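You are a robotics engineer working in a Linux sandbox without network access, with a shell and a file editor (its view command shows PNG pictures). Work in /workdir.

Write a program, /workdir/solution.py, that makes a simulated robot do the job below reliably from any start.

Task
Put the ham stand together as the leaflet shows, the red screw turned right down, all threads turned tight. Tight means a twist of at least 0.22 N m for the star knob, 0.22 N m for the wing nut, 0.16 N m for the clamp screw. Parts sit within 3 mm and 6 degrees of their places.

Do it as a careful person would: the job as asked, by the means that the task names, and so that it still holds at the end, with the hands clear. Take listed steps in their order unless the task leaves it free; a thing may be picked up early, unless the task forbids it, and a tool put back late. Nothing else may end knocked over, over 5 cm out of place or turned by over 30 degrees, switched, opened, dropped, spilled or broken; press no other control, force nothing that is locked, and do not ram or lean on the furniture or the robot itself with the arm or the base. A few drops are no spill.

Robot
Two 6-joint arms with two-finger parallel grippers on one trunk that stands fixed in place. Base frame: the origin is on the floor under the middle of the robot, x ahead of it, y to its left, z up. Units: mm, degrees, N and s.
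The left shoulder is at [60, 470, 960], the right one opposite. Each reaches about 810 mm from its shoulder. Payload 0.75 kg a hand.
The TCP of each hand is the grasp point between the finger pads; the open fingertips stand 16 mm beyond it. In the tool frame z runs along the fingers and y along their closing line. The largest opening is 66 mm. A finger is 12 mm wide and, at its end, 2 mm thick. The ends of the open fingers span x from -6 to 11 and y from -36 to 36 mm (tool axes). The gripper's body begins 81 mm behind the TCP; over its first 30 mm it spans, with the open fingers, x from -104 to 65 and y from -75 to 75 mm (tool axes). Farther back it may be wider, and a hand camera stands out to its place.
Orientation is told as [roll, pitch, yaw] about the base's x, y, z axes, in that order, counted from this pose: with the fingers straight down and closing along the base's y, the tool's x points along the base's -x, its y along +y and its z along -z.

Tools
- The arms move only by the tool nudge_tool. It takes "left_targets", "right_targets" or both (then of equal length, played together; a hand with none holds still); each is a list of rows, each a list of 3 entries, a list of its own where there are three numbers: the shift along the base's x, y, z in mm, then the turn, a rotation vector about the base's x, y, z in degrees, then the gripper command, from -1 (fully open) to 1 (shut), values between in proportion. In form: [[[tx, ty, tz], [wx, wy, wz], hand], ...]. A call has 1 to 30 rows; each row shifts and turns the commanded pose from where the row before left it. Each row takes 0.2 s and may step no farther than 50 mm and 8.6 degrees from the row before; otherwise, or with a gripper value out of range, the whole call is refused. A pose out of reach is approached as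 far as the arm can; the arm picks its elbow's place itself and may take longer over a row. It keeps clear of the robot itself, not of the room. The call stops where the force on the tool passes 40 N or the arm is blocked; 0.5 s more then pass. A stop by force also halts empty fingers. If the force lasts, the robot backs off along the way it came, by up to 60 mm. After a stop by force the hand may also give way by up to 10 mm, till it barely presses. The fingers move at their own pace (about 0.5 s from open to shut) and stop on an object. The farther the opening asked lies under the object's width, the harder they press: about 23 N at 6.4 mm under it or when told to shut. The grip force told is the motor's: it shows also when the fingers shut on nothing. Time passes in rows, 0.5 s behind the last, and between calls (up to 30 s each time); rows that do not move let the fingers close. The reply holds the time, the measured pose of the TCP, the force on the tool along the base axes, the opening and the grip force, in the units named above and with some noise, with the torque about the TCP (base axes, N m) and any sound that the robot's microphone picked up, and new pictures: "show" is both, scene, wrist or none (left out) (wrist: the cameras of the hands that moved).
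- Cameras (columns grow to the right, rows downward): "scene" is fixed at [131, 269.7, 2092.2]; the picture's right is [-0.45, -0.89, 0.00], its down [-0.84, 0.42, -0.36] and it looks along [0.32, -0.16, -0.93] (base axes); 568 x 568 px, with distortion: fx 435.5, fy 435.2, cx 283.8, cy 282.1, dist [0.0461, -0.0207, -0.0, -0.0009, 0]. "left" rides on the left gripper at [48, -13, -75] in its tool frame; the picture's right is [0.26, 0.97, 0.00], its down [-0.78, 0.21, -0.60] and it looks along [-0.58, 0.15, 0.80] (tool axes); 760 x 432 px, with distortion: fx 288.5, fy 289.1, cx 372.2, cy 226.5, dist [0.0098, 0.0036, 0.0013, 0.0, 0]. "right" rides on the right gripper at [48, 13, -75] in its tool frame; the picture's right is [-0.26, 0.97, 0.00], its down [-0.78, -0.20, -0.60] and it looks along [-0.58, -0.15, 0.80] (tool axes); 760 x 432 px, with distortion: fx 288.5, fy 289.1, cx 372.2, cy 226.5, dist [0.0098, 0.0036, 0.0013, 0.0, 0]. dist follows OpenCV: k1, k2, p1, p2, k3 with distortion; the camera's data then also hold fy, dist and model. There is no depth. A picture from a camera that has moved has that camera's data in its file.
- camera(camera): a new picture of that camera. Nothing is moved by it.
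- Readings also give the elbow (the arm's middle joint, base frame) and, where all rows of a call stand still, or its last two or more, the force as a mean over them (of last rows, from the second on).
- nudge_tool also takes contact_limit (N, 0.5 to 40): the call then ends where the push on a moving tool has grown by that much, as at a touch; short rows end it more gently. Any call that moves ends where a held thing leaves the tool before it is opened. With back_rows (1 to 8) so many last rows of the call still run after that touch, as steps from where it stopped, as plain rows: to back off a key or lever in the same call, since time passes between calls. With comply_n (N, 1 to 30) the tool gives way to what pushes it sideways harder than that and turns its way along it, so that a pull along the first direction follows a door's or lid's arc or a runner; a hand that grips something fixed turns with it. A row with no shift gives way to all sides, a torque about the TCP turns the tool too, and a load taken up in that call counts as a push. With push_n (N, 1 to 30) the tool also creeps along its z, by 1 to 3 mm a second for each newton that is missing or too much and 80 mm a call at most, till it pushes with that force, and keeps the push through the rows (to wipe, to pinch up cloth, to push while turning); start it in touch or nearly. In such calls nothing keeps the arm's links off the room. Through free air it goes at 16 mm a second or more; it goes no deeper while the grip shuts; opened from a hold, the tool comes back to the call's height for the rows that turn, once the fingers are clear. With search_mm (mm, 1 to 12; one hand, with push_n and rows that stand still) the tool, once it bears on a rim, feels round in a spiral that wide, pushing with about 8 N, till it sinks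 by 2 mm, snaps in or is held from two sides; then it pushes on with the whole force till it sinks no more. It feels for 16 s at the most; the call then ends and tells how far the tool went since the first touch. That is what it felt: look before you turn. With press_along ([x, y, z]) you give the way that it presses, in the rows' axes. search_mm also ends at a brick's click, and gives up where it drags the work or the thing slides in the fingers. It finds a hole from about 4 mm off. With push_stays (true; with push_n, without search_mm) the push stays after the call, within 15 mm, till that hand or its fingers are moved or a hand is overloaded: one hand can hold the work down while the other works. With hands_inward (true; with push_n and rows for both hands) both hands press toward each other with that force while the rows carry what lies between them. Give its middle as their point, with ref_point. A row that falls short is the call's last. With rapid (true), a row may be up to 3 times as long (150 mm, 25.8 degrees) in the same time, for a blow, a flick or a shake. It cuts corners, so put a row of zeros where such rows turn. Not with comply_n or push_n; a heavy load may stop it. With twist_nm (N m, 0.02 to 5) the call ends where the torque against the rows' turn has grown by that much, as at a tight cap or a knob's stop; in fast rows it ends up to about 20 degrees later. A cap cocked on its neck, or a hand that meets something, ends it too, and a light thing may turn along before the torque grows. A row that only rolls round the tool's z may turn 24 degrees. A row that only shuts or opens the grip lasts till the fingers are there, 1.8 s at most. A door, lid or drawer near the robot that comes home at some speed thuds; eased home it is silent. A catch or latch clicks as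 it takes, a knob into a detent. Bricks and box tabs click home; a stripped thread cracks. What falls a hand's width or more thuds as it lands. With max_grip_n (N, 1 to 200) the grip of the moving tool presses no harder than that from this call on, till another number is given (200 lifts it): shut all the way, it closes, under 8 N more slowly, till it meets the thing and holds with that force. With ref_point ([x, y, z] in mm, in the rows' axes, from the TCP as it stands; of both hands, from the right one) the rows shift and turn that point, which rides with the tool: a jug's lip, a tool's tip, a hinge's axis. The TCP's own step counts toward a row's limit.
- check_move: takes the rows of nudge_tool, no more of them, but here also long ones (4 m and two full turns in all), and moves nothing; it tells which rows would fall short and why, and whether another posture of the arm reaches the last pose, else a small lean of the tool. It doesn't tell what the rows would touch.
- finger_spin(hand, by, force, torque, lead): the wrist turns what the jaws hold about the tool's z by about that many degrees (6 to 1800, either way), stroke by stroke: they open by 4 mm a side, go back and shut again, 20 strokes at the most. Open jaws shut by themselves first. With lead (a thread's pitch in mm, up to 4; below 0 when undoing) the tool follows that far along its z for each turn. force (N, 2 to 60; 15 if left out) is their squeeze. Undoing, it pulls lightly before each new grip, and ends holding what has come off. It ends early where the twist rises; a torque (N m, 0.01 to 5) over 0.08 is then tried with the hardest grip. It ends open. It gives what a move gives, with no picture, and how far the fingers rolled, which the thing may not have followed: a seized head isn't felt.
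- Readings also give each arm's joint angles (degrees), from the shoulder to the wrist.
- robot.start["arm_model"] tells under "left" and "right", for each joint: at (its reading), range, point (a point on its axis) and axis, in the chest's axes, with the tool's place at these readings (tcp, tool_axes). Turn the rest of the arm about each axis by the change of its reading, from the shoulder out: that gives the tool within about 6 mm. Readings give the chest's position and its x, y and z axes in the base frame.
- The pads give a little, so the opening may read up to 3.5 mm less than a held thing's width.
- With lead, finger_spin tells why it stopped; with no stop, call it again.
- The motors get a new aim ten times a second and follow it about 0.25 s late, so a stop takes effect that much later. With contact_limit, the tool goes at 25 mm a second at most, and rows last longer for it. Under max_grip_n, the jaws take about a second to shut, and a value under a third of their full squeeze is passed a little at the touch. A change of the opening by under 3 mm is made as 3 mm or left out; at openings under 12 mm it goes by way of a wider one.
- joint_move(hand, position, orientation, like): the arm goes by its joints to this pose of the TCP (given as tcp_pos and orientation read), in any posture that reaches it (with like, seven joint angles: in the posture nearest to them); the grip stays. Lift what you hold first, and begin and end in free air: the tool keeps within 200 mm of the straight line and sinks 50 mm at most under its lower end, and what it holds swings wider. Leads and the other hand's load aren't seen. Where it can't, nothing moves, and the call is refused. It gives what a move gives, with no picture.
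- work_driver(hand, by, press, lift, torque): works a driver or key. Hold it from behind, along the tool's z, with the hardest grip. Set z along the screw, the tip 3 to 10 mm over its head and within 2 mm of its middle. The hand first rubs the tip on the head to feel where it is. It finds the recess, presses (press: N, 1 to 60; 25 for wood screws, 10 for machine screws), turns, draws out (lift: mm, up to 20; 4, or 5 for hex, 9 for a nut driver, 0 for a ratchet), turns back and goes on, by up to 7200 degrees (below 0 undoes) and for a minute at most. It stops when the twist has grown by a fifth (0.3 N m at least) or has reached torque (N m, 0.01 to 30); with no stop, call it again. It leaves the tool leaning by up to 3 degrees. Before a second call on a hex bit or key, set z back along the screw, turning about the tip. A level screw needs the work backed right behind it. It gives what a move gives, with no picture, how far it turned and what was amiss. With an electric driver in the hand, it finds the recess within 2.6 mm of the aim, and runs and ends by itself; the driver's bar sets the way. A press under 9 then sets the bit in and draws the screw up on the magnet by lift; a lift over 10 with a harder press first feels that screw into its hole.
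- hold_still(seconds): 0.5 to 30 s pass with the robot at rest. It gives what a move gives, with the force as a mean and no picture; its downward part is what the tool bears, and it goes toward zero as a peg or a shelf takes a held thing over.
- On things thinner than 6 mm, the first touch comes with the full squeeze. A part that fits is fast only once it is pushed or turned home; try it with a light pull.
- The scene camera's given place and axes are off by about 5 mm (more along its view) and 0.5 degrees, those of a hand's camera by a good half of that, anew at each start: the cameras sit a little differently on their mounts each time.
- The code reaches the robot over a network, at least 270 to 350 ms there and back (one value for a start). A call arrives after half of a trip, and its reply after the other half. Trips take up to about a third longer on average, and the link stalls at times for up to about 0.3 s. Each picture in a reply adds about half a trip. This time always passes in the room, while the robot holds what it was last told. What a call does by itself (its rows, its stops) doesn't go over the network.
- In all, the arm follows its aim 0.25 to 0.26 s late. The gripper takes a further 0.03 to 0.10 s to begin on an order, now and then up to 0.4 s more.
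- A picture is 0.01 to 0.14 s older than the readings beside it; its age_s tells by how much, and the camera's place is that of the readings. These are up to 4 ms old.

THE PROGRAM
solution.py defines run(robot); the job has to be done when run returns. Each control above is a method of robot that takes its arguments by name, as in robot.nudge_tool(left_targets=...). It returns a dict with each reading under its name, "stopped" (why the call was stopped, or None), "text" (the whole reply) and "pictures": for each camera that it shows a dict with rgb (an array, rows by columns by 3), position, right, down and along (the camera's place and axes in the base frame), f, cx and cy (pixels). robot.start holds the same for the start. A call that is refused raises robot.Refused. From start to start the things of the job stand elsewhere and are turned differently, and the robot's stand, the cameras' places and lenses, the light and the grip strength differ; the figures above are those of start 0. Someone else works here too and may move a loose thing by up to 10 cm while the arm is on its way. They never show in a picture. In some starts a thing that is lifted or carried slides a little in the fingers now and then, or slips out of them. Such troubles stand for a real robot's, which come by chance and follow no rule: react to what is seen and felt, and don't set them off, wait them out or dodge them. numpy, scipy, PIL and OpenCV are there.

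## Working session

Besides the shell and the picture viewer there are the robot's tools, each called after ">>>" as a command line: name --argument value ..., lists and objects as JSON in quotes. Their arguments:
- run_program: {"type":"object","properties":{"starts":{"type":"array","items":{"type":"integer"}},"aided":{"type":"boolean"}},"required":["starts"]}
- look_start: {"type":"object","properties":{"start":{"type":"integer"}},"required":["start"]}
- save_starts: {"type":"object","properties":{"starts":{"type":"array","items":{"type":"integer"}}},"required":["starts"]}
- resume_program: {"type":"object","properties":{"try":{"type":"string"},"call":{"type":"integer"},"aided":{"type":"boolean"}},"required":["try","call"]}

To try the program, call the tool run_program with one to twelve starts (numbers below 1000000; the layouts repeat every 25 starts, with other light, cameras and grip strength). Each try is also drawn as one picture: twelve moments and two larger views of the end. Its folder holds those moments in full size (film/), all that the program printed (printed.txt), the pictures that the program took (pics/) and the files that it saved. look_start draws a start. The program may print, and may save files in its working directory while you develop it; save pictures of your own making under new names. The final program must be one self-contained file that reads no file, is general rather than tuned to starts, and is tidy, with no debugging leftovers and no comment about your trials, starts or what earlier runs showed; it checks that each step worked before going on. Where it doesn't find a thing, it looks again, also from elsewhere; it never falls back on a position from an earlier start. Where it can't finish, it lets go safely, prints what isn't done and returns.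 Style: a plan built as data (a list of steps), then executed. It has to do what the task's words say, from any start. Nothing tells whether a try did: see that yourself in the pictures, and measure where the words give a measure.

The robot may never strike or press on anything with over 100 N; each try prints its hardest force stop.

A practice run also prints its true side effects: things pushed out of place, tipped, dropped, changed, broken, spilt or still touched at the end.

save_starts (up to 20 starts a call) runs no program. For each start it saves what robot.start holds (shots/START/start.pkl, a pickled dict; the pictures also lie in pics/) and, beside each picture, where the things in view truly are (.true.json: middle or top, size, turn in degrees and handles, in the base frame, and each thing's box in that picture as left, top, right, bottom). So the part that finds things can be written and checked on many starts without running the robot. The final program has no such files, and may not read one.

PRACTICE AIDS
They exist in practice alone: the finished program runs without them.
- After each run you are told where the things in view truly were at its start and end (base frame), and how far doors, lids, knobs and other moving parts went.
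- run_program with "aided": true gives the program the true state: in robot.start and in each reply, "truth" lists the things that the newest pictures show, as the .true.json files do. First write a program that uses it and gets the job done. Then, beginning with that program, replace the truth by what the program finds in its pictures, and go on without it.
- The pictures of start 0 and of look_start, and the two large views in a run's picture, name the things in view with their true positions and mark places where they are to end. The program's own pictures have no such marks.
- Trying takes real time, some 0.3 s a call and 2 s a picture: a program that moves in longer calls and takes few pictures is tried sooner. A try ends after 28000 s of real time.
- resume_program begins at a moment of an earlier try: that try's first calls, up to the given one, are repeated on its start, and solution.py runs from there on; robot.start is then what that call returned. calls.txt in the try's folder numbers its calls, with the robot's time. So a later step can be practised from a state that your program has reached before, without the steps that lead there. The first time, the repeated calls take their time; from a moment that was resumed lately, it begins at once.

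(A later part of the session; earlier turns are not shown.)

```bash
cd /workdir; cat > tab.py <<'E'
import json,glob,collections
D=collections.defaultdict(list)
for s in range(28):
    seen={}
    for c in ['scene','left','right']:
        for t in json.load(open(f'shots/{s}/pics/000_{c}.true.json'))['things']:
            seen[(t['name'],tuple(t['centre']))]=t
    for t in seen.values(): D[t['name']].append((s,t))
for n,l in D.items():
    print('==',n,l[0][1]['size'], len(l), [k for k in l[0][1] if k not in('name','centre','size','yaw','tilt','foot_top_z','box')])
    print('; '.join(f"{s}:{[int(x) for x in t['centre']]} y{int(t['yaw'])} t{t['tilt']}".replace(' ','') for s,t in l))
E
python3 tab.py
```

```text
== column foot ring [38.0, 38.0, 10.0] 56 []
0:[497,578,905]y91t0; 0:[434,319,913]y-81t0; 1:[356,562,909]y151t15; 1:[555,530,913]y69t0; 2:[552,543,905]y64t0; 2:[359,499,913]y69t0; 3:[360,420,912]y-126t23; 3:[618,316,905]y-95t0; 4:[462,519,909]y88t12; 4:[364,250,913]y52t0; 5:[351,652,912]y-135t25; 5:[351,365,913]y32t0; 6:[341,352,913]y135t0; 6:[345,565,913]y169t0; 7:[508,320,913]y-90t0; 7:[456,411,911]y-170t20; 8:[408,270,913]y-90t0; 8:[607,489,905]y104t0; 9:[571,381,905]y148t0; 9:[326,238,913]y-110t0; 10:[374,413,913]y-17t0; 10:[618,555,905]y129t0; 11:[344,375,913]y9t0; 11:[275,489,913]y-164t0; 12:[417,244,913]y-142t0; 12:[399,572,905]y65t0; 13:[449,194,913]y21t0; 13:[465,487,913]y116t0; 14:[310,338,912]y9t23; 14:[319,455,913]y110t0; 15:[306,207,911]y171t19; 15:[400,445,913]y-44t0; 16:[416,218,913]y56t0; 16:[417,514,910]y167t16; 17:[335,472,913]y-156t0; 17:[530,311,913]y-167t0; 18:[360,257,912]y-20t25; 18:[585,206,912]y102t25; 19:[321,451,913]y50t0; 19:[312,593,913]y68t0; 20:[308,125,911]y170t21; 20:[318,404,913]y-142t0; 21:[423,263,913]y-3t0; 21:[415,355,913]y-156t0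; 22:[452,291,913]y90t0; 22:[420,389,913]y-36t0; 23:[367,340,913]y3t0; 23:[591,175,911]y-176t18; 24:[402,386,913]y-168t0; 24:[384,556,913]y-178t0; 25:[497,578,905]y91t0; 25:[434,319,913]y-81t0; 26:[356,562,909]y151t15; 26:[555,530,913]y69t0; 27:[553,543,905]y64t0; 27:[359,499,913]y69t0
== turned column [29.0, 29.0, 80.0] 56 []
0:[617,285,948]y126t0; 0:[674,504,940]y-53t0; 1:[621,258,940]y11t0; 1:[561,402,948]y-87t0; 2:[555,370,940]y35t0; 2:[315,588,948]y48t0; 3:[417,394,948]y93t0; 3:[638,436,925]y-49t72; 4:[480,447,948]y6t0; 4:[529,125,948]y100t0; 5:[319,263,948]y1t0; 5:[495,648,948]y-109t0; 6:[580,574,922]y-94t77; 6:[559,378,940]y144t0; 7:[678,287,948]y-167t0; 7:[707,472,940]y-118t0; 8:[626,359,940]y-56t0; 8:[666,99,940]y91t0; 9:[552,544,940]y-42t0; 9:[480,303,948]y147t0; 10:[613,390,940]y-137t0; 10:[495,620,948]y-30t0; 11:[505,193,940]y162t0; 11:[524,316,914]y-55t90; 12:[627,389,923]y-122t75; 12:[475,413,948]y-98t0; 13:[632,206,948]y34t0; 13:[670,286,940]y-155t0; 14:[409,470,948]y-167t0; 14:[410,362,948]y127t0; 15:[573,397,940]y-115t0; 15:[438,364,948]y-169t0; 16:[691,434,925]y-82t73; 16:[582,319,948]y89t0; 17:[563,234,935]y-111t53; 17:[562,435,940]y-106t0; 18:[376,354,948]y7t0; 18:[496,473,948]y104t0; 19:[310,711,948]y-16t0; 19:[524,484,940]y162t0; 20:[553,390,940]y-161t0; 20:[556,564,940]y-80t0; 21:[533,578,940]y49t0; 21:[571,523,948]y-150t0; 22:[676,363,940]y-170t0; 22:[667,300,940]y4t0; 23:[394,421,948]y39t0; 23:[409,577,940]y77t0; 24:[329,596,948]y109t0; 24:[497,477,948]y20t0; 25:[617,285,948]y126t0; 25:[674,504,940]y-53t0; 26:[621,258,940]y11t0; 26:[561,402,948]y-87t0; 27:[555,370,940]y35t0; 27:[315,588,948]y48t0
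== spacer sleeve [18.0, 18.0, 30.0] 56 []
0:[484,469,923]y-99t0; 0:[675,368,915]y122t0; 1:[413,572,915]y160t0; 1:[373,334,923]y34t0; 2:[581,477,915]y100t0; 2:[471,508,923]y127t0; 3:[350,517,915]y-76t0; 3:[523,349,923]y102t0; 4:[527,325,923]y-112t0; 4:[603,183,915]y96t0; 5:[298,536,915]y-83t0; 5:[555,584,915]y54t0; 6:[583,498,915]y169t0; 6:[328,628,923]y86t0; 7:[530,412,923]y50t0; 7:[700,414,908]y-83t90; 8:[631,283,915]y132t0; 8:[430,497,923]y-103t0; 9:[501,516,923]y-50t0; 9:[296,541,915]y131t0; 10:[563,430,923]y-114t0; 10:[574,323,923]y112t0; 11:[294,649,923]y-104t0; 11:[264,330,923]y27t0; 12:[417,462,923]y-10t0; 12:[571,434,923]y-10t0; 13:[504,357,923]y-138t0; 13:[643,130,915]y-34t0; 14:[358,622,923]y-34t0; 14:[581,349,915]y-135t0; 15:[421,673,915]y157t0; 15:[561,343,915]y-99t0; 16:[417,342,923]y69t0; 16:[461,327,923]y176t0; 17:[331,367,923]y-54t0; 17:[440,525,923]y140t0; 18:[639,237,915]y-159t0; 18:[601,415,908]y88t90; 19:[332,778,915]y66t0; 19:[434,563,923]y-7t0; 20:[559,450,915]y97t0; 20:[341,510,923]y-90t0; 21:[655,439,915]y123t0; 21:[665,533,915]y20t0; 22:[497,452,923]y108t0; 22:[460,538,923]y-150t0; 23:[497,233,923]y-134t0; 23:[482,361,923]y22t0; 24:[379,680,915]y-4t0; 24:[417,462,923]y130t0; 25:[484,469,923]y-99t0; 25:[675,368,915]y122t0; 26:[413,572,915]y160t0; 26:[373,334,923]y34t0; 27:[581,477,915]y100t0; 27:[471,508,923]y127t0
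== steady pin [12.0, 12.0, 60.0] 56 []
0:[593,-270,946]y-90t0; 0:[593,-325,946]y-90t0; 1:[543,-270,946]y-90t0; 1:[543,-325,946]y-90t0; 2:[493,-170,946]y-90t0; 2:[493,-225,946]y-90t0; 3:[543,-220,946]y-90t0; 3:[543,-275,946]y-90t0; 4:[493,-320,946]y-90t0; 4:[493,-375,946]y-90t0; 5:[493,-170,946]y-90t0; 5:[493,-225,946]y-90t0; 6:[493,-170,946]y-90t0; 6:[493,-225,946]y-90t0; 7:[643,-220,946]y-90t0; 7:[643,-275,946]y-90t0; 8:[543,-270,946]y-90t0; 8:[543,-325,946]y-90t0; 9:[493,-270,946]y-90t0; 9:[493,-325,946]y-90t0; 10:[543,-170,946]y-90t0; 10:[543,-225,946]y-90t0; 11:[443,-170,946]y-90t0; 11:[443,-225,946]y-90t0; 12:[543,-270,946]y-90t0; 12:[543,-325,946]y-90t0; 13:[593,-320,946]y-90t0; 13:[593,-375,946]y-90t0; 14:[493,-170,946]y-90t0; 14:[493,-225,946]y-90t0; 15:[493,-170,946]y-90t0; 15:[493,-225,946]y-90t0; 16:[593,-320,946]y-90t0; 16:[593,-375,946]y-90t0; 17:[493,-220,946]y-90t0; 17:[493,-275,946]y-90t0; 18:[543,-270,946]y-90t0; 18:[543,-325,946]y-90t0; 19:[443,-70,946]y-90t0; 19:[443,-125,946]y-90t0; 20:[493,-220,946]y-90t0; 20:[493,-275,946]y-90t0; 21:[593,-270,946]y-90t0; 21:[593,-325,946]y-90t0; 22:[593,-220,946]y-90t0; 22:[593,-275,946]y-90t0; 23:[543,-270,946]y-90t0; 23:[543,-325,946]y-90t0; 24:[493,-170,946]y-90t0; 24:[493,-225,946]y-90t0; 25:[593,-270,946]y-90t0; 25:[593,-325,946]y-90t0; 26:[543,-270,946]y-90t0; 26:[543,-325,946]y-90t0; 27:[493,-170,946]y-90t0; 27:[493,-225,946]y-90t0
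== notched yoke [128.0, 26.0, 28.0] 28 []
0:[526,305,922]y-90t0; 1:[476,305,922]y-90t0; 2:[426,405,922]y-90t0; 3:[476,355,922]y-90t0; 4:[426,255,922]y-90t0; 5:[426,405,922]y-90t0; 6:[436,454,922]y34t0; 7:[576,355,922]y-90t0; 8:[476,305,922]y-90t0; 9:[426,305,922]y-90t0; 10:[476,405,922]y-90t0; 11:[504,432,917]y85t19; 12:[570,239,922]y-4t0; 13:[526,255,922]y-90t0; 14:[300,610,918]y88t24; 15:[548,552,914]y89t0; 16:[526,255,922]y-90t0; 17:[550,534,919]y72t10; 18:[495,286,922]y97t0; 19:[515,379,913]y89t90; 20:[512,338,922]y180t0; 21:[526,305,922]y-90t0; 22:[526,355,922]y-90t0; 23:[618,330,914]y97t0; 24:[575,405,914]y82t0; 25:[526,305,922]y-90t0; 26:[476,305,922]y-90t0; 27:[426,405,922]y-90t0
== clamp bar [128.0, 26.0, 12.0] 28 []
0:[526,470,921]y-90t0; 1:[541,501,914]y-25t0; 2:[435,657,911]y0t26; 3:[469,612,912]y163t11; 4:[550,490,908]y-76t1; 5:[396,567,919]y-58t5; 6:[402,642,916]y101t7; 7:[505,617,911]y-14t10; 8:[476,470,921]y-90t0; 9:[503,426,914]y125t0; 10:[350,531,910]y-90t19; 11:[512,591,906]y-102t0; 12:[570,548,914]y-143t0; 13:[608,496,914]y150t0; 14:[502,640,914]y-22t0; 15:[350,399,914]y-99t0; 16:[499,427,920]y141t7; 17:[377,619,906]y175t0; 18:[524,578,912]y156t4; 19:[440,727,914]y-21t0; 20:[426,520,921]y-90t0; 21:[480,408,914]y12t0; 22:[616,607,913]y-90t4; 23:[510,457,918]y-102t21; 24:[462,582,918]y-97t20; 25:[526,470,921]y-90t0; 26:[541,501,914]y-25t0; 27:[435,657,911]y0t26
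== cradle foot [120.0, 44.0, 28.0] 28 []
0:[521,-310,929]y-90t0; 1:[434,-372,926]y11t7; 2:[421,-210,929]y-90t0; 3:[471,-260,929]y-90t0; 4:[421,-360,929]y-90t0; 5:[421,-210,929]y-90t0; 6:[421,-210,929]y-90t0; 7:[571,-260,929]y-90t0; 8:[471,-310,929]y-90t0; 9:[421,-310,929]y-90t0; 10:[471,-210,929]y-90t0; 11:[363,-145,922]y6t0; 12:[471,-310,929]y-90t0; 13:[521,-360,929]y-90t0; 14:[413,-177,929]y-89t0; 15:[421,-210,929]y-90t0; 16:[451,-296,922]y-5t0; 17:[361,-217,922]y-154t0; 18:[471,-310,929]y-90t0; 19:[371,-110,929]y-90t0; 20:[389,-225,927]y63t15; 21:[497,-472,922]y69t0; 22:[483,-231,926]y-101t12; 23:[466,-318,929]y57t0; 24:[409,-200,929]y-76t0; 25:[521,-310,929]y-90t0; 26:[434,-372,926]y11t7; 27:[421,-210,929]y-90t0
== ham cradle [100.0, 38.0, 56.0] 28 []
0:[453,-494,936]y56t0; 1:[570,-532,936]y-35t0; 2:[646,-334,928]y-86t0; 3:[729,-359,928]y-121t0; 4:[571,-601,928]y51t0; 5:[500,-484,919]y36t90; 6:[549,-442,928]y149t0; 7:[641,-434,936]y-90t0; 8:[516,-501,936]y116t0; 9:[560,-555,928]y-180t0; 10:[641,-398,928]y-76t0; 11:[391,-336,936]y-43t0; 12:[537,-446,936]y9t0; 13:[674,-595,919]y-128t90; 14:[420,-345,936]y84t0; 15:[529,-396,936]y37t0; 16:[552,-658,919]y171t90; 17:[621,-398,928]y-86t0; 18:[541,-484,936]y-90t0; 19:[385,-304,936]y-107t0; 20:[464,-399,936]y-106t0; 21:[591,-484,936]y90t0; 22:[681,-492,928]y-26t0; 23:[445,-536,936]y64t0; 24:[515,-396,936]y9t0; 25:[453,-494,936]y56t0; 26:[570,-532,936]y-35t0; 27:[646,-334,928]y-86t0
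== drip dish [110.0, 56.0, 18.0] 28 []
0:[707,-523,909]y92t0; 1:[445,-561,915]y169t9; 2:[358,-440,917]y160t0; 3:[474,-474,917]y92t0; 4:[387,-486,917]y-15t0; 5:[368,-348,917]y74t0; 6:[355,-419,917]y79t0; 7:[508,-453,917]y38t0; 8:[376,-433,917]y85t0; 9:[352,-488,917]y44t0; 10:[436,-438,917]y-58t0; 11:[341,-449,917]y-178t0; 12:[433,-475,917]y-90t0; 13:[496,-572,917]y28t0; 14:[381,-455,916]y12t11; 15:[346,-409,917]y2t0; 16:[460,-496,917]y177t0; 17:[413,-456,917]y-104t0; 18:[451,-507,917]y66t0; 19:[296,-329,917]y103t0; 20:[383,-425,917]y-90t0; 21:[700,-462,909]y82t0; 22:[493,-484,917]y-60t0; 23:[745,-409,909]y-3t0; 24:[482,-475,914]y-5t8; 25:[707,-523,909]y92t0; 26:[445,-561,915]y169t9; 27:[358,-440,917]y160t0
== star knob [34.0, 29.0, 27.0] 56 []
0:[609,547,921]y161t0; 0:[436,429,921]y-96t0; 1:[543,295,921]y-11t0; 1:[404,244,921]y-144t0; 2:[486,342,921]y139t0; 2:[550,610,913]y-129t0; 3:[557,506,921]y122t0; 3:[405,343,921]y-52t0; 4:[429,372,921]y-77t0; 4:[324,558,916]y175t180; 5:[566,480,913]y17t0; 5:[497,486,921]y-88t0; 6:[473,616,921]y68t0; 6:[337,493,921]y61t0; 7:[508,460,921]y-90t0; 7:[542,518,921]y139t0; 8:[548,539,921]y131t0; 8:[486,579,913]y-62t0; 9:[367,340,921]y45t0; 9:[331,471,921]y-117t0; 10:[409,613,921]y142t0; 10:[576,625,921]y-130t0; 11:[424,358,921]y-156t0; 11:[427,639,921]y-67t0; 12:[368,359,921]y-116t0; 12:[638,309,913]y107t180; 13:[414,346,921]y122t0; 13:[474,297,921]y-77t0; 14:[568,429,913]y3t0; 14:[388,568,921]y-124t0; 15:[469,675,913]y4t70; 15:[334,693,916]y143t172; 16:[579,215,921]y-123t0; 16:[581,514,913]y-8t0; 17:[457,400,921]y75t0; 17:[436,281,921]y-10t0; 18:[405,577,913]y-176t0; 18:[438,353,921]y-16t0; 19:[479,595,921]y-173t0; 19:[398,524,921]y91t0; 20:[333,467,921]y-22t0; 20:[338,570,921]y130t0; 21:[655,356,913]y38t0; 21:[423,489,921]y101t0; 22:[648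,476,913]y-163t0; 22:[517,568,921]y150t0; 23:[593,555,913]y-8t0; 23:[390,522,921]y102t0; 24:[527,667,913]y156t0; 24:[565,570,913]y-138t0; 25:[609,547,921]y161t0; 25:[436,429,921]y-96t0; 26:[543,295,921]y-11t0; 26:[404,244,921]y-144t0; 27:[486,342,921]y139t0; 27:[550,610,913]y-129t0
== wing nut [40.0, 16.0, 20.0] 28 []
0:[408,-355,908]y51t89; 1:[375,-241,916]y-87t90; 2:[300,-93,907]y-97t121; 3:[356,-98,908]y35t89; 4:[300,-340,907]y-104t121; 5:[527,-343,916]y-152t90; 6:[305,-213,908]y23t90; 7:[510,-271,916]y22t90; 8:[356,-332,908]y145t89; 9:[360,-224,916]y-171t90; 10:[352,-219,908]y-93t90; 11:[255,-141,908]y167t90; 12:[356,-341,908]y76t90; 13:[635,-404,910]y-76t80; 14:[310,-333,909]y64t81; 15:[299,-238,910]y72t0; 16:[427,-384,916]y-16t90; 17:[422,-344,916]y2t90; 18:[366,-144,916]y-79t90; 19:[251,160,907]y-9t90; 20:[297,-210,908]y-49t90; 21:[468,-293,916]y-70t90; 22:[417,-173,916]y73t90; 23:[372,-497,916]y-92t90; 24:[396,-316,916]y29t90; 25:[408,-355,908]y51t89; 26:[375,-241,916]y-87t90; 27:[300,-93,907]y-97t121
```

```bash
cd /workdir
cat > lib0.py <<'E'
import numpy as np, cv2, pickle, time
from scipy.spatial.transform import Rotation as Rot
R0=np.diag([-1.,1.,-1.])
def rpy(o): return Rot.from_euler('xyz',o,degrees=True).as_matrix()@R0
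def rv(v): return Rot.from_rotvec(np.radians(v)).as_matrix()
def logv(R): return np.degrees(Rot.from_matrix(R).as_rotvec())
def project(p,X):
    X=np.atleast_2d(X)-p['position']
    x=X@p['right']/(X@p['along']); y=X@p['down']/(X@p['along'])
    k1,k2,p1,p2,k3=p['dist']; r=x*x+y*y; s=1+k1*r+k2*r*r+k3*r**3
    return np.c_[p['f']*(x*s+2*p1*x*y+p2*(r+2*x*x))+p['cx'],p['fy']*(y*s+p1*(r+2*y*y)+2*p2*x*y)+p['cy']]
def ray(p,uv):
    K=np.array([[p['f'],0,p['cx']],[0,p['fy'],p['cy']],[0,0,1.]])
    n=cv2.undistortPoints(np.array(uv,float).reshape(-1,1,2),K,np.array(p['dist'],float)).reshape(-1,2)
    return n[:,:1]*p['right']+n[:,1:]*p['down']+p['along']
def onz(p,uv,z):
    d=ray(p,uv); return p['position']+d*((z-p['position'][2])/d[:,2:])
class B:
    def __init__(s,robot):
        s.r=robot; s.last=robot.start; s.grip={'left':-1,'right':-1}; s.log=[]
    def pose(s,h): return np.array(s.last[h+'_tcp_pos']),rpy(s.last[h+'_orientation'])
    def call(s,name,**k):
        r=getattr(s.r,name)(**k); s.last={**s.last,**r}; s.log.append((name,k,r)); return r
    def rel(s,h,d,w=(0,0,0),g=None,step=40,still=0,**k):
        if g is not None: s.grip[h]=g
        d=np.array(d,float); w=np.array(w,float)
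        n=int(max(1,np.ceil(np.linalg.norm(d)/step),np.ceil(np.linalg.norm(w)/8)))
        rows=[[list(d/n),list(w/n),s.grip[h]]]*n+[[[0,0,0],[0,0,0],s.grip[h]]]*still
        for i in range(0,len(rows),30):
            r=s.call('nudge_tool',**{h+'_targets':rows[i:i+30]},**k)
            if r['stopped']: print('STOP',r['stopped']); break
        return r
    def goto(s,h,p,R,it=1,**k):
        for i in range(it):
            p0,Rc=s.pose(h)
            r=s.rel(h,np.array(p)-p0,logv(R@Rc.T),**(k if i==it-1 else {a:b for a,b in k.items() if a!='show'}))
        return r
    def save(s,n='log.pkl'): pickle.dump((s.r.start,s.log),open(n,'wb'))
E
python3 -c "
from lib0 import *
d=pickle.load(open('shots/0/start.pkl','rb')); p=d['pictures']['scene']
f=lambda u,v:(80+(u+.5)/4-.5,80+(v+.5)/4-.5)
print(onz(p,[f(708,667),f(1188,457)],900))
print(onz(p,[f(608,803),f(1090,585),f(1195,748),f(698,990)],930))
print(onz(p,[f(138,980),f(1445,392),f(1608,607),f(242,1277)],908))
print(onz(p,[f(678,812),f(736,926),f(942,680),f(1015,804),f(1048,648),f(1108,746)],930))
"
```

```text
[[ 675.62218648   87.70989037  900.        ]
 [ 670.39991376 -330.08287143  900.        ]]
[[ 597.01772372  202.17082375  930.        ]
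 [ 594.51248614 -192.63502406  930.        ]
 [ 445.36979037 -194.21811909  930.        ]
 [ 443.7567013   203.58203071  930.        ]]
[[ 631.73941926  546.54977751  908.        ]
 [ 625.94986779 -537.75185911  908.        ]
 [ 410.94239633 -539.53582256  908.        ]
 [ 409.22038611  551.00045965  908.        ]]
[[ 568.35357166  160.47236901  930.        ]
 [ 473.32558903  160.40882845  930.        ]
 [ 575.24522158  -56.67385735  930.        ]
 [ 465.75567521  -57.19306558  930.        ]
 [ 562.99368884 -138.90498987  930.        ]
 [ 474.92222084 -139.01688226  930.        ]]
```

```bash
cd /workdir; python3 -c "
from lib0 import *
d=pickle.load(open('shots/0/start.pkl','rb')); p=d['pictures']['scene']
f=lambda u,v:(80+(u+.5)/4-.5,80+(v+.5)/4-.5)
for uv,y in [((588,300),88),((1155,75),-330)]:
    r=ray(p,[f(*uv)])[0]; print(p['position']+r*(y-p['position'][1])/r[1])
"
cat > exp1.py <<'E'
def run(robot):
    import os,sys
    print(os.getcwd(), os.listdir('.'), sys.version, os.cpu_count())
    try: print(os.listdir('/workdir'))
    except Exception as e: print(e)
    b=B(robot)
    R=rpy([0,-15,15])
    b.goto('right',[400,-400,1200],R)
    print(b.last['text'])
    for (x,z) in [(610,1130),(620,1060)]:
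      for y in ([-250,-120,0] if z>1100 else [0,-120,-250]):
        if y==0 and z==1130: b.goto('left',[300,400,1150],rpy([0,0,0]))
        b.goto('right',[x,y,z],R,it=2,show='wrist')
        print([x,y,z],b.last['right_tcp_pos'],b.last['right_orientation'])
    b.goto('right',[450,-300,1150],R)
    print(b.last['text'])
    b.save()
E
cat lib0.py exp1.py > solution.py
```

```text
[ 811.84698989   88.         1178.37617416]
[ 816.61980792 -330.         1163.25198849]
```

>>> run_program --starts '[0]'

```text
start 0: the program ran to its end; ended at 22 s after 15 calls; force stops 0; side effects: none; picture: runs/004_start0/film.png
truly, at the start (base frame, mm): column foot ring middle [497.0, 578.0, 905.0], turned 91.0 degrees; turned column middle [617.0, 285.0, 948.0], turned 126.0 degrees; spacer sleeve middle [484.0, 469.0, 923.0], turned -99.0 degrees; steady pin middle [593.0, -270.0, 946.0], turned -90.0 degrees; column foot ring middle [434.0, 319.0, 913.0], turned -81.0 degrees; turned column middle [674.0, 504.0, 940.0], turned -53.0 degrees; spacer sleeve middle [675.0, 368.0, 915.0], turned 122.0 degrees; steady pin middle [593.0, -325.0, 946.0], turned -90.0 degrees; notched yoke middle [526.0, 305.0, 922.0], turned -90.0 degrees; clamp bar middle [526.0, 470.0, 921.0], turned -90.0 degrees; cradle foot middle [521.0, -310.0, 929.0], turned -90.0 degrees; ham cradle middle [453.0, -494.0, 936.0], turned 56.0 degrees; drip dish middle [707.0, -523.0, 909.0], turned 92.0 degrees; star knob middle [609.0, 547.0, 921.0], turned 161.0 degrees; wing nut middle [408.0, -355.0, 908.0], turned 51.0 degrees; star knob middle [436.0, 429.0, 921.0], turned -96.0 degrees
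truly, at the end (base frame, mm): column foot ring middle [497.0, 578.0, 905.0], turned 91.0 degrees; turned column middle [617.0, 285.0, 948.0], turned 126.0 degrees; steady pin middle [593.0, -270.0, 946.0], turned -90.0 degrees; column foot ring middle [434.0, 319.0, 913.0], turned -81.0 degrees; turned column middle [674.0, 504.0, 940.0], turned -53.0 degrees; spacer sleeve middle [675.0, 368.0, 915.0], turned 122.0 degrees; steady pin middle [593.0, -325.0, 946.0], turned -90.0 degrees; notched yoke middle [526.0, 305.0, 922.0], turned -90.0 degrees; clamp bar middle [526.0, 470.0, 921.0], turned -90.0 degrees; cradle foot middle [521.0, -310.0, 929.0], turned -90.0 degrees; ham cradle middle [453.0, -494.0, 936.0], turned 56.0 degrees; drip dish middle [707.0, -523.0, 909.0], turned 92.0 degrees; star knob middle [609.0, 547.0, 921.0], turned 161.0 degrees; wing nut middle [408.0, -355.0, 908.0], turned 51.0 degrees; star knob middle [436.0, 429.0, 921.0], turned -96.0 degrees; wing nut middle [647.0, -401.0, 908.0], turned -8.0 degrees
/workdir/runs/004_start0 ['.link', 'solution.py', 'printed.txt', 'pics'] 3.13.15 (main, Aug  5 2026, 12:25:43) [GCC 15.3.0] 2
['NOTES.md', 'shots', 'solution.py', 'exp1.py', 'lib0.py', 'view', 'tab.py', 'pics', 'start0', 'runs']
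clock: 2.2
left_tcp_pos: [261.7, 125.0, 1123.9]
left_orientation: [1.2, 0.5, -0.1]
left_ft_force: [-0.9, 1.5, -1.8]
left_wrist_torque: [-0.05, -0.02, -0.01]
left_opening: 65.9
left_grasp_force: 0.1
left_joint angles: [59.8, 10.9, 0.0, 63.6, -0.1, 106.8, 59.5]
left_elbow: [117.9, 371.0, 1242.9]
right_tcp_pos: [399.5, -400.9, 1196.1]
right_orientation: [-0.6, -14.3, 15.1]
right_ft_force: [-2.6, -0.4, -3.2]
right_wrist_torque: [-0.01, 0.02, 0.06]
right_opening: 65.9
right_grasp_force: 0.1
right_joint angles: [11.3, -6.6, 0.0, 72.0, 0.3, 100.4, -3.7]
right_elbow: [84.2, -465.0, 1265.1]
right joints allow a turn about the tool's z of: [170.0, -170.0]
chest position: [-0.2, -0.0, 960.0]
chest axes: [[1.0, 0.0, 0.0], [0.0, 1.0, 0.0], [0.0, 0.0, 1.0]]
[610, -250, 1130] [549.6, -295.0, 1148.5] [-0.2, -14.7, 15.1]
[610, -120, 1130] [550.3, -289.5, 1148.1] [-0.2, -15.1, 15.2]
[610, 0, 1130] [550.7, -283.1, 1146.5] [-0.2, -15.4, 15.1]
[620, 0, 1060] [550.2, -272.8, 1143.4] [-0.2, -15.6, 15.2]
[620, -120, 1060] [553.3, -261.3, 1134.3] [-0.3, -15.7, 15.1]
[620, -250, 1060] [572.7, -254.8, 1093.5] [-0.5, -14.0, 15.2]
clock: 21.6
left_tcp_pos: [302.9, 399.1, 1152.8]
left_orientation: [-0.9, 0.5, 0.1]
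left_ft_force: [2.6, -0.5, 1.2]
left_wrist_torque: [0.03, -0.03, 0.03]
left_opening: 65.9
left_grasp_force: 0.0
left_joint angles: [15.5, -17.4, 0.0, 90.3, 1.1, 107.4, 15.9]
left_elbow: [28.1, 479.1, 1264.1]
right_tcp_pos: [452.6, -304.6, 1159.3]
right_orientation: [0.4, -16.0, 14.6]
right_ft_force: [3.4, 2.1, 3.0]
right_wrist_torque: [-0.06, -0.05, 0.01]
right_opening: 65.9
right_grasp_force: 0.0
right_joint angles: [23.8, 5.5, 0.0, 65.3, -2.1, 93.4, 8.7]
right_elbow: [140.9, -434.2, 1253.0]
right joints allow a turn about the tool's z of: [160.0, -180.0]
chest position: [-0.2, -0.0, 960.0]
chest axes: [[1.0, 0.0, 0.0], [0.0, 1.0, 0.0], [0.0, 0.0, 1.0]]
```

```bash
cd /workdir; ls runs/004_start0 runs/004_start0/pics; cat runs/004_start0/calls.txt | cut -c1-250; python3 -c "
import pickle
st,log=pickle.load(open('runs/004_start0/log.pkl','rb'))
for n,k,r in log[1:4]:
    print(n,{a:(len(b),b[0]) if 'targ' in a else b for a,b in k.items()}); print(r.keys()); print(r['text']); print()
"
```

```text
runs/004_start0:
calls.txt
film
film.png
log.pkl
pics
printed.txt
solution.py

runs/004_start0/pics:
000_left.json
000_left.png
000_right.json
000_right.png
000_scene.json
000_scene.png
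003_right.json
003_right.png
006_right.json
006_right.png
010_right.json
010_right.png
012_right.json
012_right.png
014_right.json
014_right.png
017_right.json
017_right.png
1 2.2 s nudge_tool
2 4.4 s nudge_tool
3 5.4 s nudge_tool
4 6.8 s nudge_tool
5 7.9 s nudge_tool
6 10.3 s nudge_tool
7 11.4 s nudge_tool
8 12.5 s nudge_tool
9 13.7 s nudge_tool
10 14.8 s nudge_tool
11 16.2 s nudge_tool
12 17.2 s nudge_tool
13 18.5 s nudge_tool
14 19.7 s nudge_tool
15 21.6 s nudge_tool
nudge_tool {'right_targets': (7, [[np.float64(30.071428571428573), np.float64(21.557142857142853), np.float64(-9.44285714285713)], [np.float64(0.10604958430931515), np.float64(-0.07503578401283327), np.float64(0.007393041662679552)], -1])}
dict_keys(['stopped', 'text', 'clock', 'left_tcp_pos', 'left_orientation', 'left_ft_force', 'left_wrist_torque', 'left_opening', 'left_grasp_force', 'left_joint angles', 'left_elbow', 'right_tcp_pos', 'right_orientation', 'right_ft_force', 'right_wrist_torque', 'right_opening', 'right_grasp_force', 'right_joint angles', 'right_elbow', 'right hand out of reach, approached as far as the arm can', "right joints allow a turn about the tool's z of", 'chest position', 'chest axes', 'pictures'])
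clock: 4.4
left_tcp_pos: [261.8, 125.0, 1124.0]
left_orientation: [1.2, 0.5, -0.1]
left_ft_force: [-0.8, 1.7, -1.0]
left_wrist_torque: [-0.05, -0.01, 0.04]
left_opening: 65.9
left_grasp_force: 0.0
left_joint angles: [59.8, 10.9, 0.0, 63.6, -0.2, 106.8, 59.5]
left_elbow: [117.9, 370.2, 1243.1]
right_tcp_pos: [548.6, -295.2, 1149.8]
right_orientation: [-0.2, -14.6, 15.1]
right_ft_force: [-2.7, -1.4, -0.9]
right_wrist_torque: [0.0, 0.05, 0.03]
right_opening: 65.9
right_grasp_force: 0.1
right_joint angles: [20.2, 37.6, 0.0, 15.1, -1.6, 112.8, 4.3]
right_elbow: [276.0, -390.1, 1161.0]
right hand out of reach, approached as far as the arm can: row 5 (row 5: the arm is stretched; short by 7.0 mm and 0.0 degrees)
right joints allow a turn about the tool's z of: [170.0, -180.0]
chest position: [-0.2, -0.0, 960.0]
chest axes: [[1.0, 0.0, 0.0], [0.0, 1.0, 0.0], [0.0, 0.0, 1.0]]

nudge_tool {'right_targets': (2, [[np.float64(30.69999999999999), np.float64(22.599999999999994), np.float64(-9.899999999999977)], [np.float64(0.14529860722805543), np.float64(-0.1680349542392237), np.float64(-0.024455121795874994)], -1]), 'show': 'wrist'}
dict_keys(['stopped', 'text', 'clock', 'left_tcp_pos', 'left_orientation', 'left_ft_force', 'left_wrist_torque', 'left_opening', 'left_grasp_force', 'left_joint angles', 'left_elbow', 'right_tcp_pos', 'right_orientation', 'right_ft_force', 'right_wrist_torque', 'right_opening', 'right_grasp_force', 'right_joint angles', 'right_elbow', 'right hand out of reach, approached as far as the arm can', "right joints allow a turn about the tool's z of", 'chest position', 'chest axes', 'pictures'])
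clock: 5.4
left_tcp_pos: [261.8, 124.9, 1124.0]
left_orientation: [1.2, 0.5, -0.1]
left_ft_force: [-1.0, 1.6, -1.0]
left_wrist_torque: [-0.07, -0.02, -0.01]
left_opening: 65.9
left_grasp_force: 0.0
left_joint angles: [59.8, 10.9, 0.0, 63.6, -0.2, 106.8, 59.5]
left_elbow: [117.9, 370.2, 1243.1]
right_tcp_pos: [549.6, -295.0, 1148.5]
right_orientation: [-0.2, -14.7, 15.1]
right_ft_force: [-2.3, -0.9, -0.7]
right_wrist_torque: [0.03, 0.05, 0.02]
right_opening: 65.9
right_grasp_force: 0.0
right_joint angles: [20.3, 37.7, 0.0, 15.1, -1.6, 112.6, 4.3]
right_elbow: [276.0, -390.1, 1161.0]
right hand out of reach, approached as far as the arm can: row 1 (row 1: the arm is stretched; short by 38.0 mm and 0.0 degrees)
right joints allow a turn about the tool's z of: [170.0, -180.0]
chest position: [-0.2, -0.0, 960.0]
chest axes: [[1.0, 0.0, 0.0], [0.0, 1.0, 0.0], [0.0, 0.0, 1.0]]

nudge_tool {'right_targets': (5, [[np.float64(12.079999999999995), np.float64(35.0), np.float64(-3.7)], [np.float64(0.05291755233956889), np.float64(-0.047902337499150245), np.float64(-0.00974834869762244)], -1])}
dict_keys(['stopped', 'text', 'clock', 'left_tcp_pos', 'left_orientation', 'left_ft_force', 'left_wrist_torque', 'left_opening', 'left_grasp_force', 'left_joint angles', 'left_elbow', 'right_tcp_pos', 'right_orientation', 'right_ft_force', 'right_wrist_torque', 'right_opening', 'right_grasp_force', 'right_joint angles', 'right_elbow', 'right hand out of reach, approached as far as the arm can', "right joints allow a turn about the tool's z of", 'chest position', 'chest axes', 'pictures'])
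clock: 6.8
left_tcp_pos: [261.7, 124.8, 1124.1]
left_orientation: [1.2, 0.5, -0.1]
left_ft_force: [-0.3, 1.9, -1.2]
left_wrist_torque: [-0.03, 0.02, -0.03]
left_opening: 65.9
left_grasp_force: 0.0
left_joint angles: [59.8, 10.9, 0.0, 63.5, -0.2, 106.8, 59.5]
left_elbow: [117.9, 370.2, 1243.1]
right_tcp_pos: [549.4, -291.9, 1148.3]
right_orientation: [-0.2, -14.7, 15.2]
right_ft_force: [-1.4, -0.8, -1.8]
right_wrist_torque: [0.01, 0.08, 0.06]
right_opening: 65.9
right_grasp_force: 0.0
right_joint angles: [20.6, 38.4, 0.0, 13.9, -1.7, 113.1, 4.5]
right_elbow: [278.0, -388.1, 1157.8]
right hand out of reach, approached as far as the arm can: row 1 (row 1: the arm is stretched; short by 34.0 mm and 0.0 degrees)
right joints allow a turn about the tool's z of: [170.0, -180.0]
chest position: [-0.2, -0.0, 960.0]
chest axes: [[1.0, 0.0, 0.0], [0.0, 1.0, 0.0], [0.0, 0.0, 1.0]]
```

```bash
cd /workdir; cat > exp1.py <<'E'
def run(robot):
    b=B(robot)
    b.goto('left',[300,400,1150],rpy([0,0,0]))
    b.goto('right',[400,-350,1150],rpy([0,-50,15]))
    # leaflet in start 4: bottom x 573, y 38..-380
    for s,ys in [(0.78,[-320,-240,-160,-80,0]),(0.5,[0,-80,-160,-240,-320]),(0.22,[-320,-240,-160,-80,0])]:
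      for y in ys:
        c=np.array([573+141*s,y,900+270*s])
        R=rpy([0,-52 if s<0.7 else -62,18+(y+320)*0.04])
        p=c-R[:,2]*55
        if s<.3: p[2]+=25
        b.goto('right',p,R,it=2,show='wrist')
        print(p.round(),b.last['right_tcp_pos'],b.last['right_orientation'])
    b.goto('right',[400,-300,1150],rpy([0,-30,15]))
    b.save()
E
cat lib0.py exp1.py > solution.py;  python3 -c "
from lib0 import *
d=pickle.load(open('shots/4/start.pkl','rb')); p=d['pictures']['scene']
im=p['rgb'][...,::-1].copy()
for X in [(573,38,900),(573,-380,900),(714,38,1170),(714,-380,1170)]: print(project(p,X))
"
```

```text
[[256.84141553 256.76072608]]
[[370.00746241 163.96900152]]
[[200.15800354 128.88326985]]
[[329.62405995  44.16960059]]
```

>>> run_program --starts '[4]'

```text
start 4: the program ran to its end; ended at 47 s after 33 calls; force stops 0; side effects: none; picture: runs/005_start4/film.png
truly, at the start (base frame, mm): column foot ring middle [462.0, 519.0, 909.0], turned 88.0 degrees; turned column middle [480.0, 447.0, 948.0], turned 6.0 degrees; spacer sleeve middle [527.0, 325.0, 923.0], turned -112.0 degrees; steady pin middle [493.0, -320.0, 946.0], turned -90.0 degrees; column foot ring middle [364.0, 250.0, 913.0], turned 52.0 degrees; turned column middle [529.0, 125.0, 948.0], turned 100.0 degrees; spacer sleeve middle [603.0, 183.0, 915.0], turned 96.0 degrees; steady pin middle [493.0, -375.0, 946.0], turned -90.0 degrees; notched yoke middle [426.0, 255.0, 922.0], turned -90.0 degrees; clamp bar middle [550.0, 490.0, 908.0], turned -76.0 degrees; cradle foot middle [421.0, -360.0, 929.0], turned -90.0 degrees; ham cradle middle [571.0, -601.0, 928.0], turned 51.0 degrees; drip dish middle [387.0, -486.0, 917.0], turned -15.0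 degrees; star knob middle [429.0, 372.0, 921.0], turned -77.0 degrees; wing nut middle [300.0, -340.0, 907.0], turned -104.0 degrees; star knob middle [324.0, 558.0, 916.0], turned 175.0 degrees
truly, at the end (base frame, mm): column foot ring middle [462.0, 519.0, 909.0], turned 88.0 degrees; turned column middle [480.0, 447.0, 948.0], turned 6.0 degrees; spacer sleeve middle [527.0, 325.0, 923.0], turned -112.0 degrees; steady pin middle [493.0, -320.0, 946.0], turned -90.0 degrees; column foot ring middle [364.0, 250.0, 913.0], turned 52.0 degrees; turned column middle [529.0, 125.0, 948.0], turned 100.0 degrees; spacer sleeve middle [603.0, 183.0, 915.0], turned 96.0 degrees; steady pin middle [493.0, -375.0, 946.0], turned -90.0 degrees; notched yoke middle [426.0, 255.0, 922.0], turned -90.0 degrees; clamp bar middle [550.0, 490.0, 908.0], turned -76.0 degrees; cradle foot middle [421.0, -360.0, 929.0], turned -90.0 degrees; ham cradle middle [571.0, -601.0, 928.0], turned 51.0 degrees; drip dish middle [387.0, -486.0, 917.0], turned -15.0 degrees; star knob middle [429.0, 372.0, 921.0], turned -77.0 degrees; wing nut middle [300.0, -340.0, 907.0], turned -104.0 degrees; star knob middle [324.0, 558.0, 916.0], turned 175.0 degrees
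[ 637. -335. 1136.] [637.3, -335.0, 1136.5] [0.3, -61.9, 17.8]
[ 638. -258. 1136.] [638.7, -257.3, 1137.5] [-0.3, -62.0, 21.4]
[ 639. -180. 1136.] [639.5, -179.0, 1137.8] [1.1, -62.2, 23.6]
[ 640. -102. 1136.] [641.2, -101.0, 1136.4] [-0.1, -62.0, 27.5]
[ 641.  -25. 1136.] [643.5, -51.7, 1131.0] [0.0, -61.6, 29.6]
[ 606.  -22. 1069.] [604.3, -24.2, 1090.3] [0.6, -53.4, 30.1]
[ 605. -100. 1069.] [605.9, -99.8, 1064.2] [-0.3, -51.5, 27.8]
[ 604. -178. 1069.] [601.0, -176.3, 1069.9] [0.6, -52.1, 24.2]
[ 603. -256. 1069.] [601.8, -257.8, 1069.9] [-0.3, -52.0, 21.6]
[ 602. -333. 1069.] [600.6, -334.4, 1070.9] [-0.1, -52.2, 18.0]
[ 563. -333. 1018.] [561.5, -333.7, 1019.9] [-0.2, -52.0, 18.1]
[ 564. -256. 1018.] [564.9, -256.8, 1019.4] [-0.2, -52.1, 21.0]
[ 565. -178. 1018.] [566.2, -174.3, 1021.0] [0.7, -52.5, 24.0]
[ 566. -100. 1018.] [567.1, -101.7, 1017.2] [-0.4, -52.0, 27.6]
[ 567.  -22. 1018.] [568.4, -21.6, 1018.4] [-0.1, -52.2, 30.9]
```

```bash
cd /workdir; ls runs/005_start4/pics | grep png
python3 -c "
import cv2,glob,numpy as np
fs=sorted(glob.glob('runs/005_start4/pics/0*_right.png'))[1:]
ims=[cv2.imread(f)[::-1,::-1] for f in fs]
cv2.imwrite('view/a.png',np.vstack([np.hstack([ims[1],ims[3]]),np.hstack([ims[8],ims[6]]),np.hstack([ims[11],ims[13]])]))
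"
```

```text
000_left.png
000_right.png
000_scene.png
005_right.png
007_right.png
010_right.png
012_right.png
015_right.png
017_right.png
020_right.png
022_right.png
025_right.png
027_right.png
030_right.png
032_right.png
035_right.png
037_right.png
040_right.png
```

View /workdir/view/a.png

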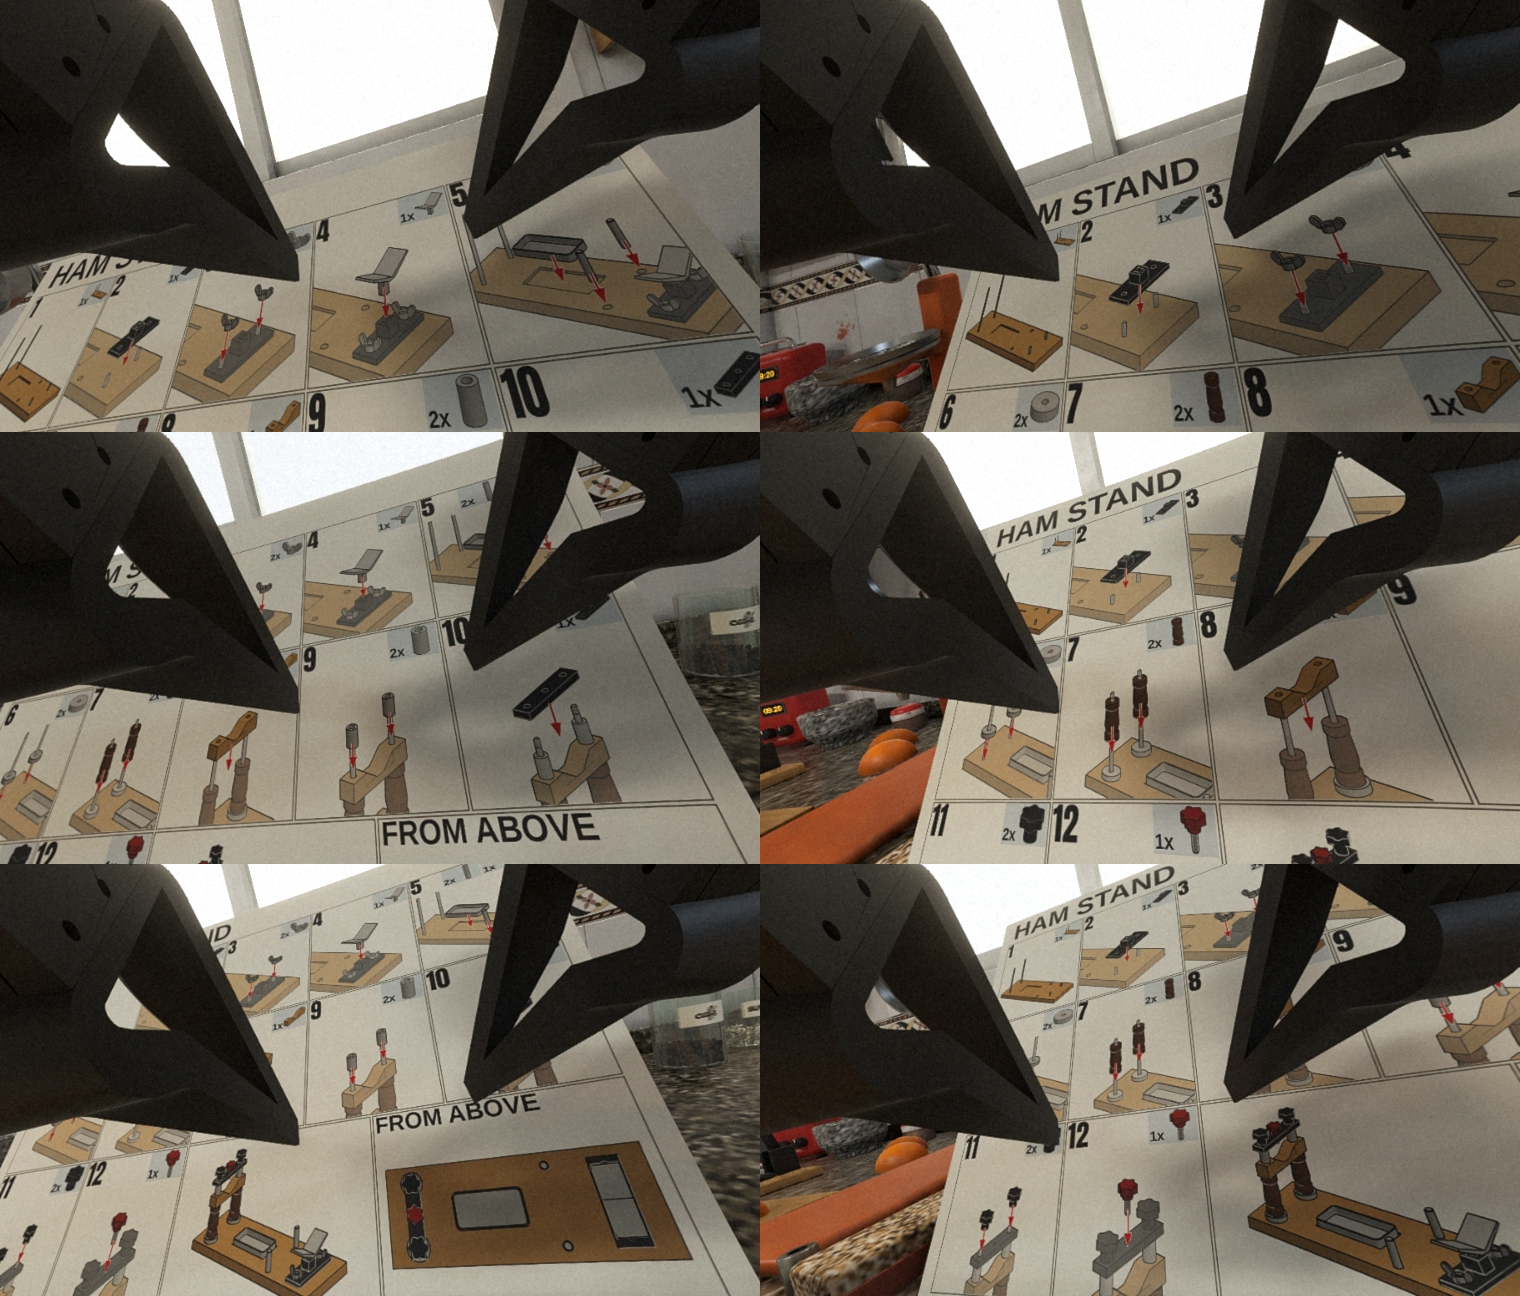

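```bash
cd /workdir; python3 -c "
import cv2,glob,numpy as np
fs=sorted(glob.glob('runs/005_start4/pics/0*_right.png'))[1:]
ims=[cv2.imread(f)[::-1,::-1] for f in fs]
def z(i,x,y,w=280,h=210,k=3): 
    c=ims[i][y:y+h,x:x+w].astype(np.float32); c=np.clip(c*1.45,0,255).astype(np.uint8)
    return cv2.resize(c,None,fx=k,fy=k,interpolation=cv2.INTER_CUBIC)
cv2.imwrite('view/a.png',np.vstack([np.hstack([z(1,470,170),z(13,475,222)]),np.hstack([z(6,330,180),z(11,400,222)])]))
"
```

```text
(no output)
```

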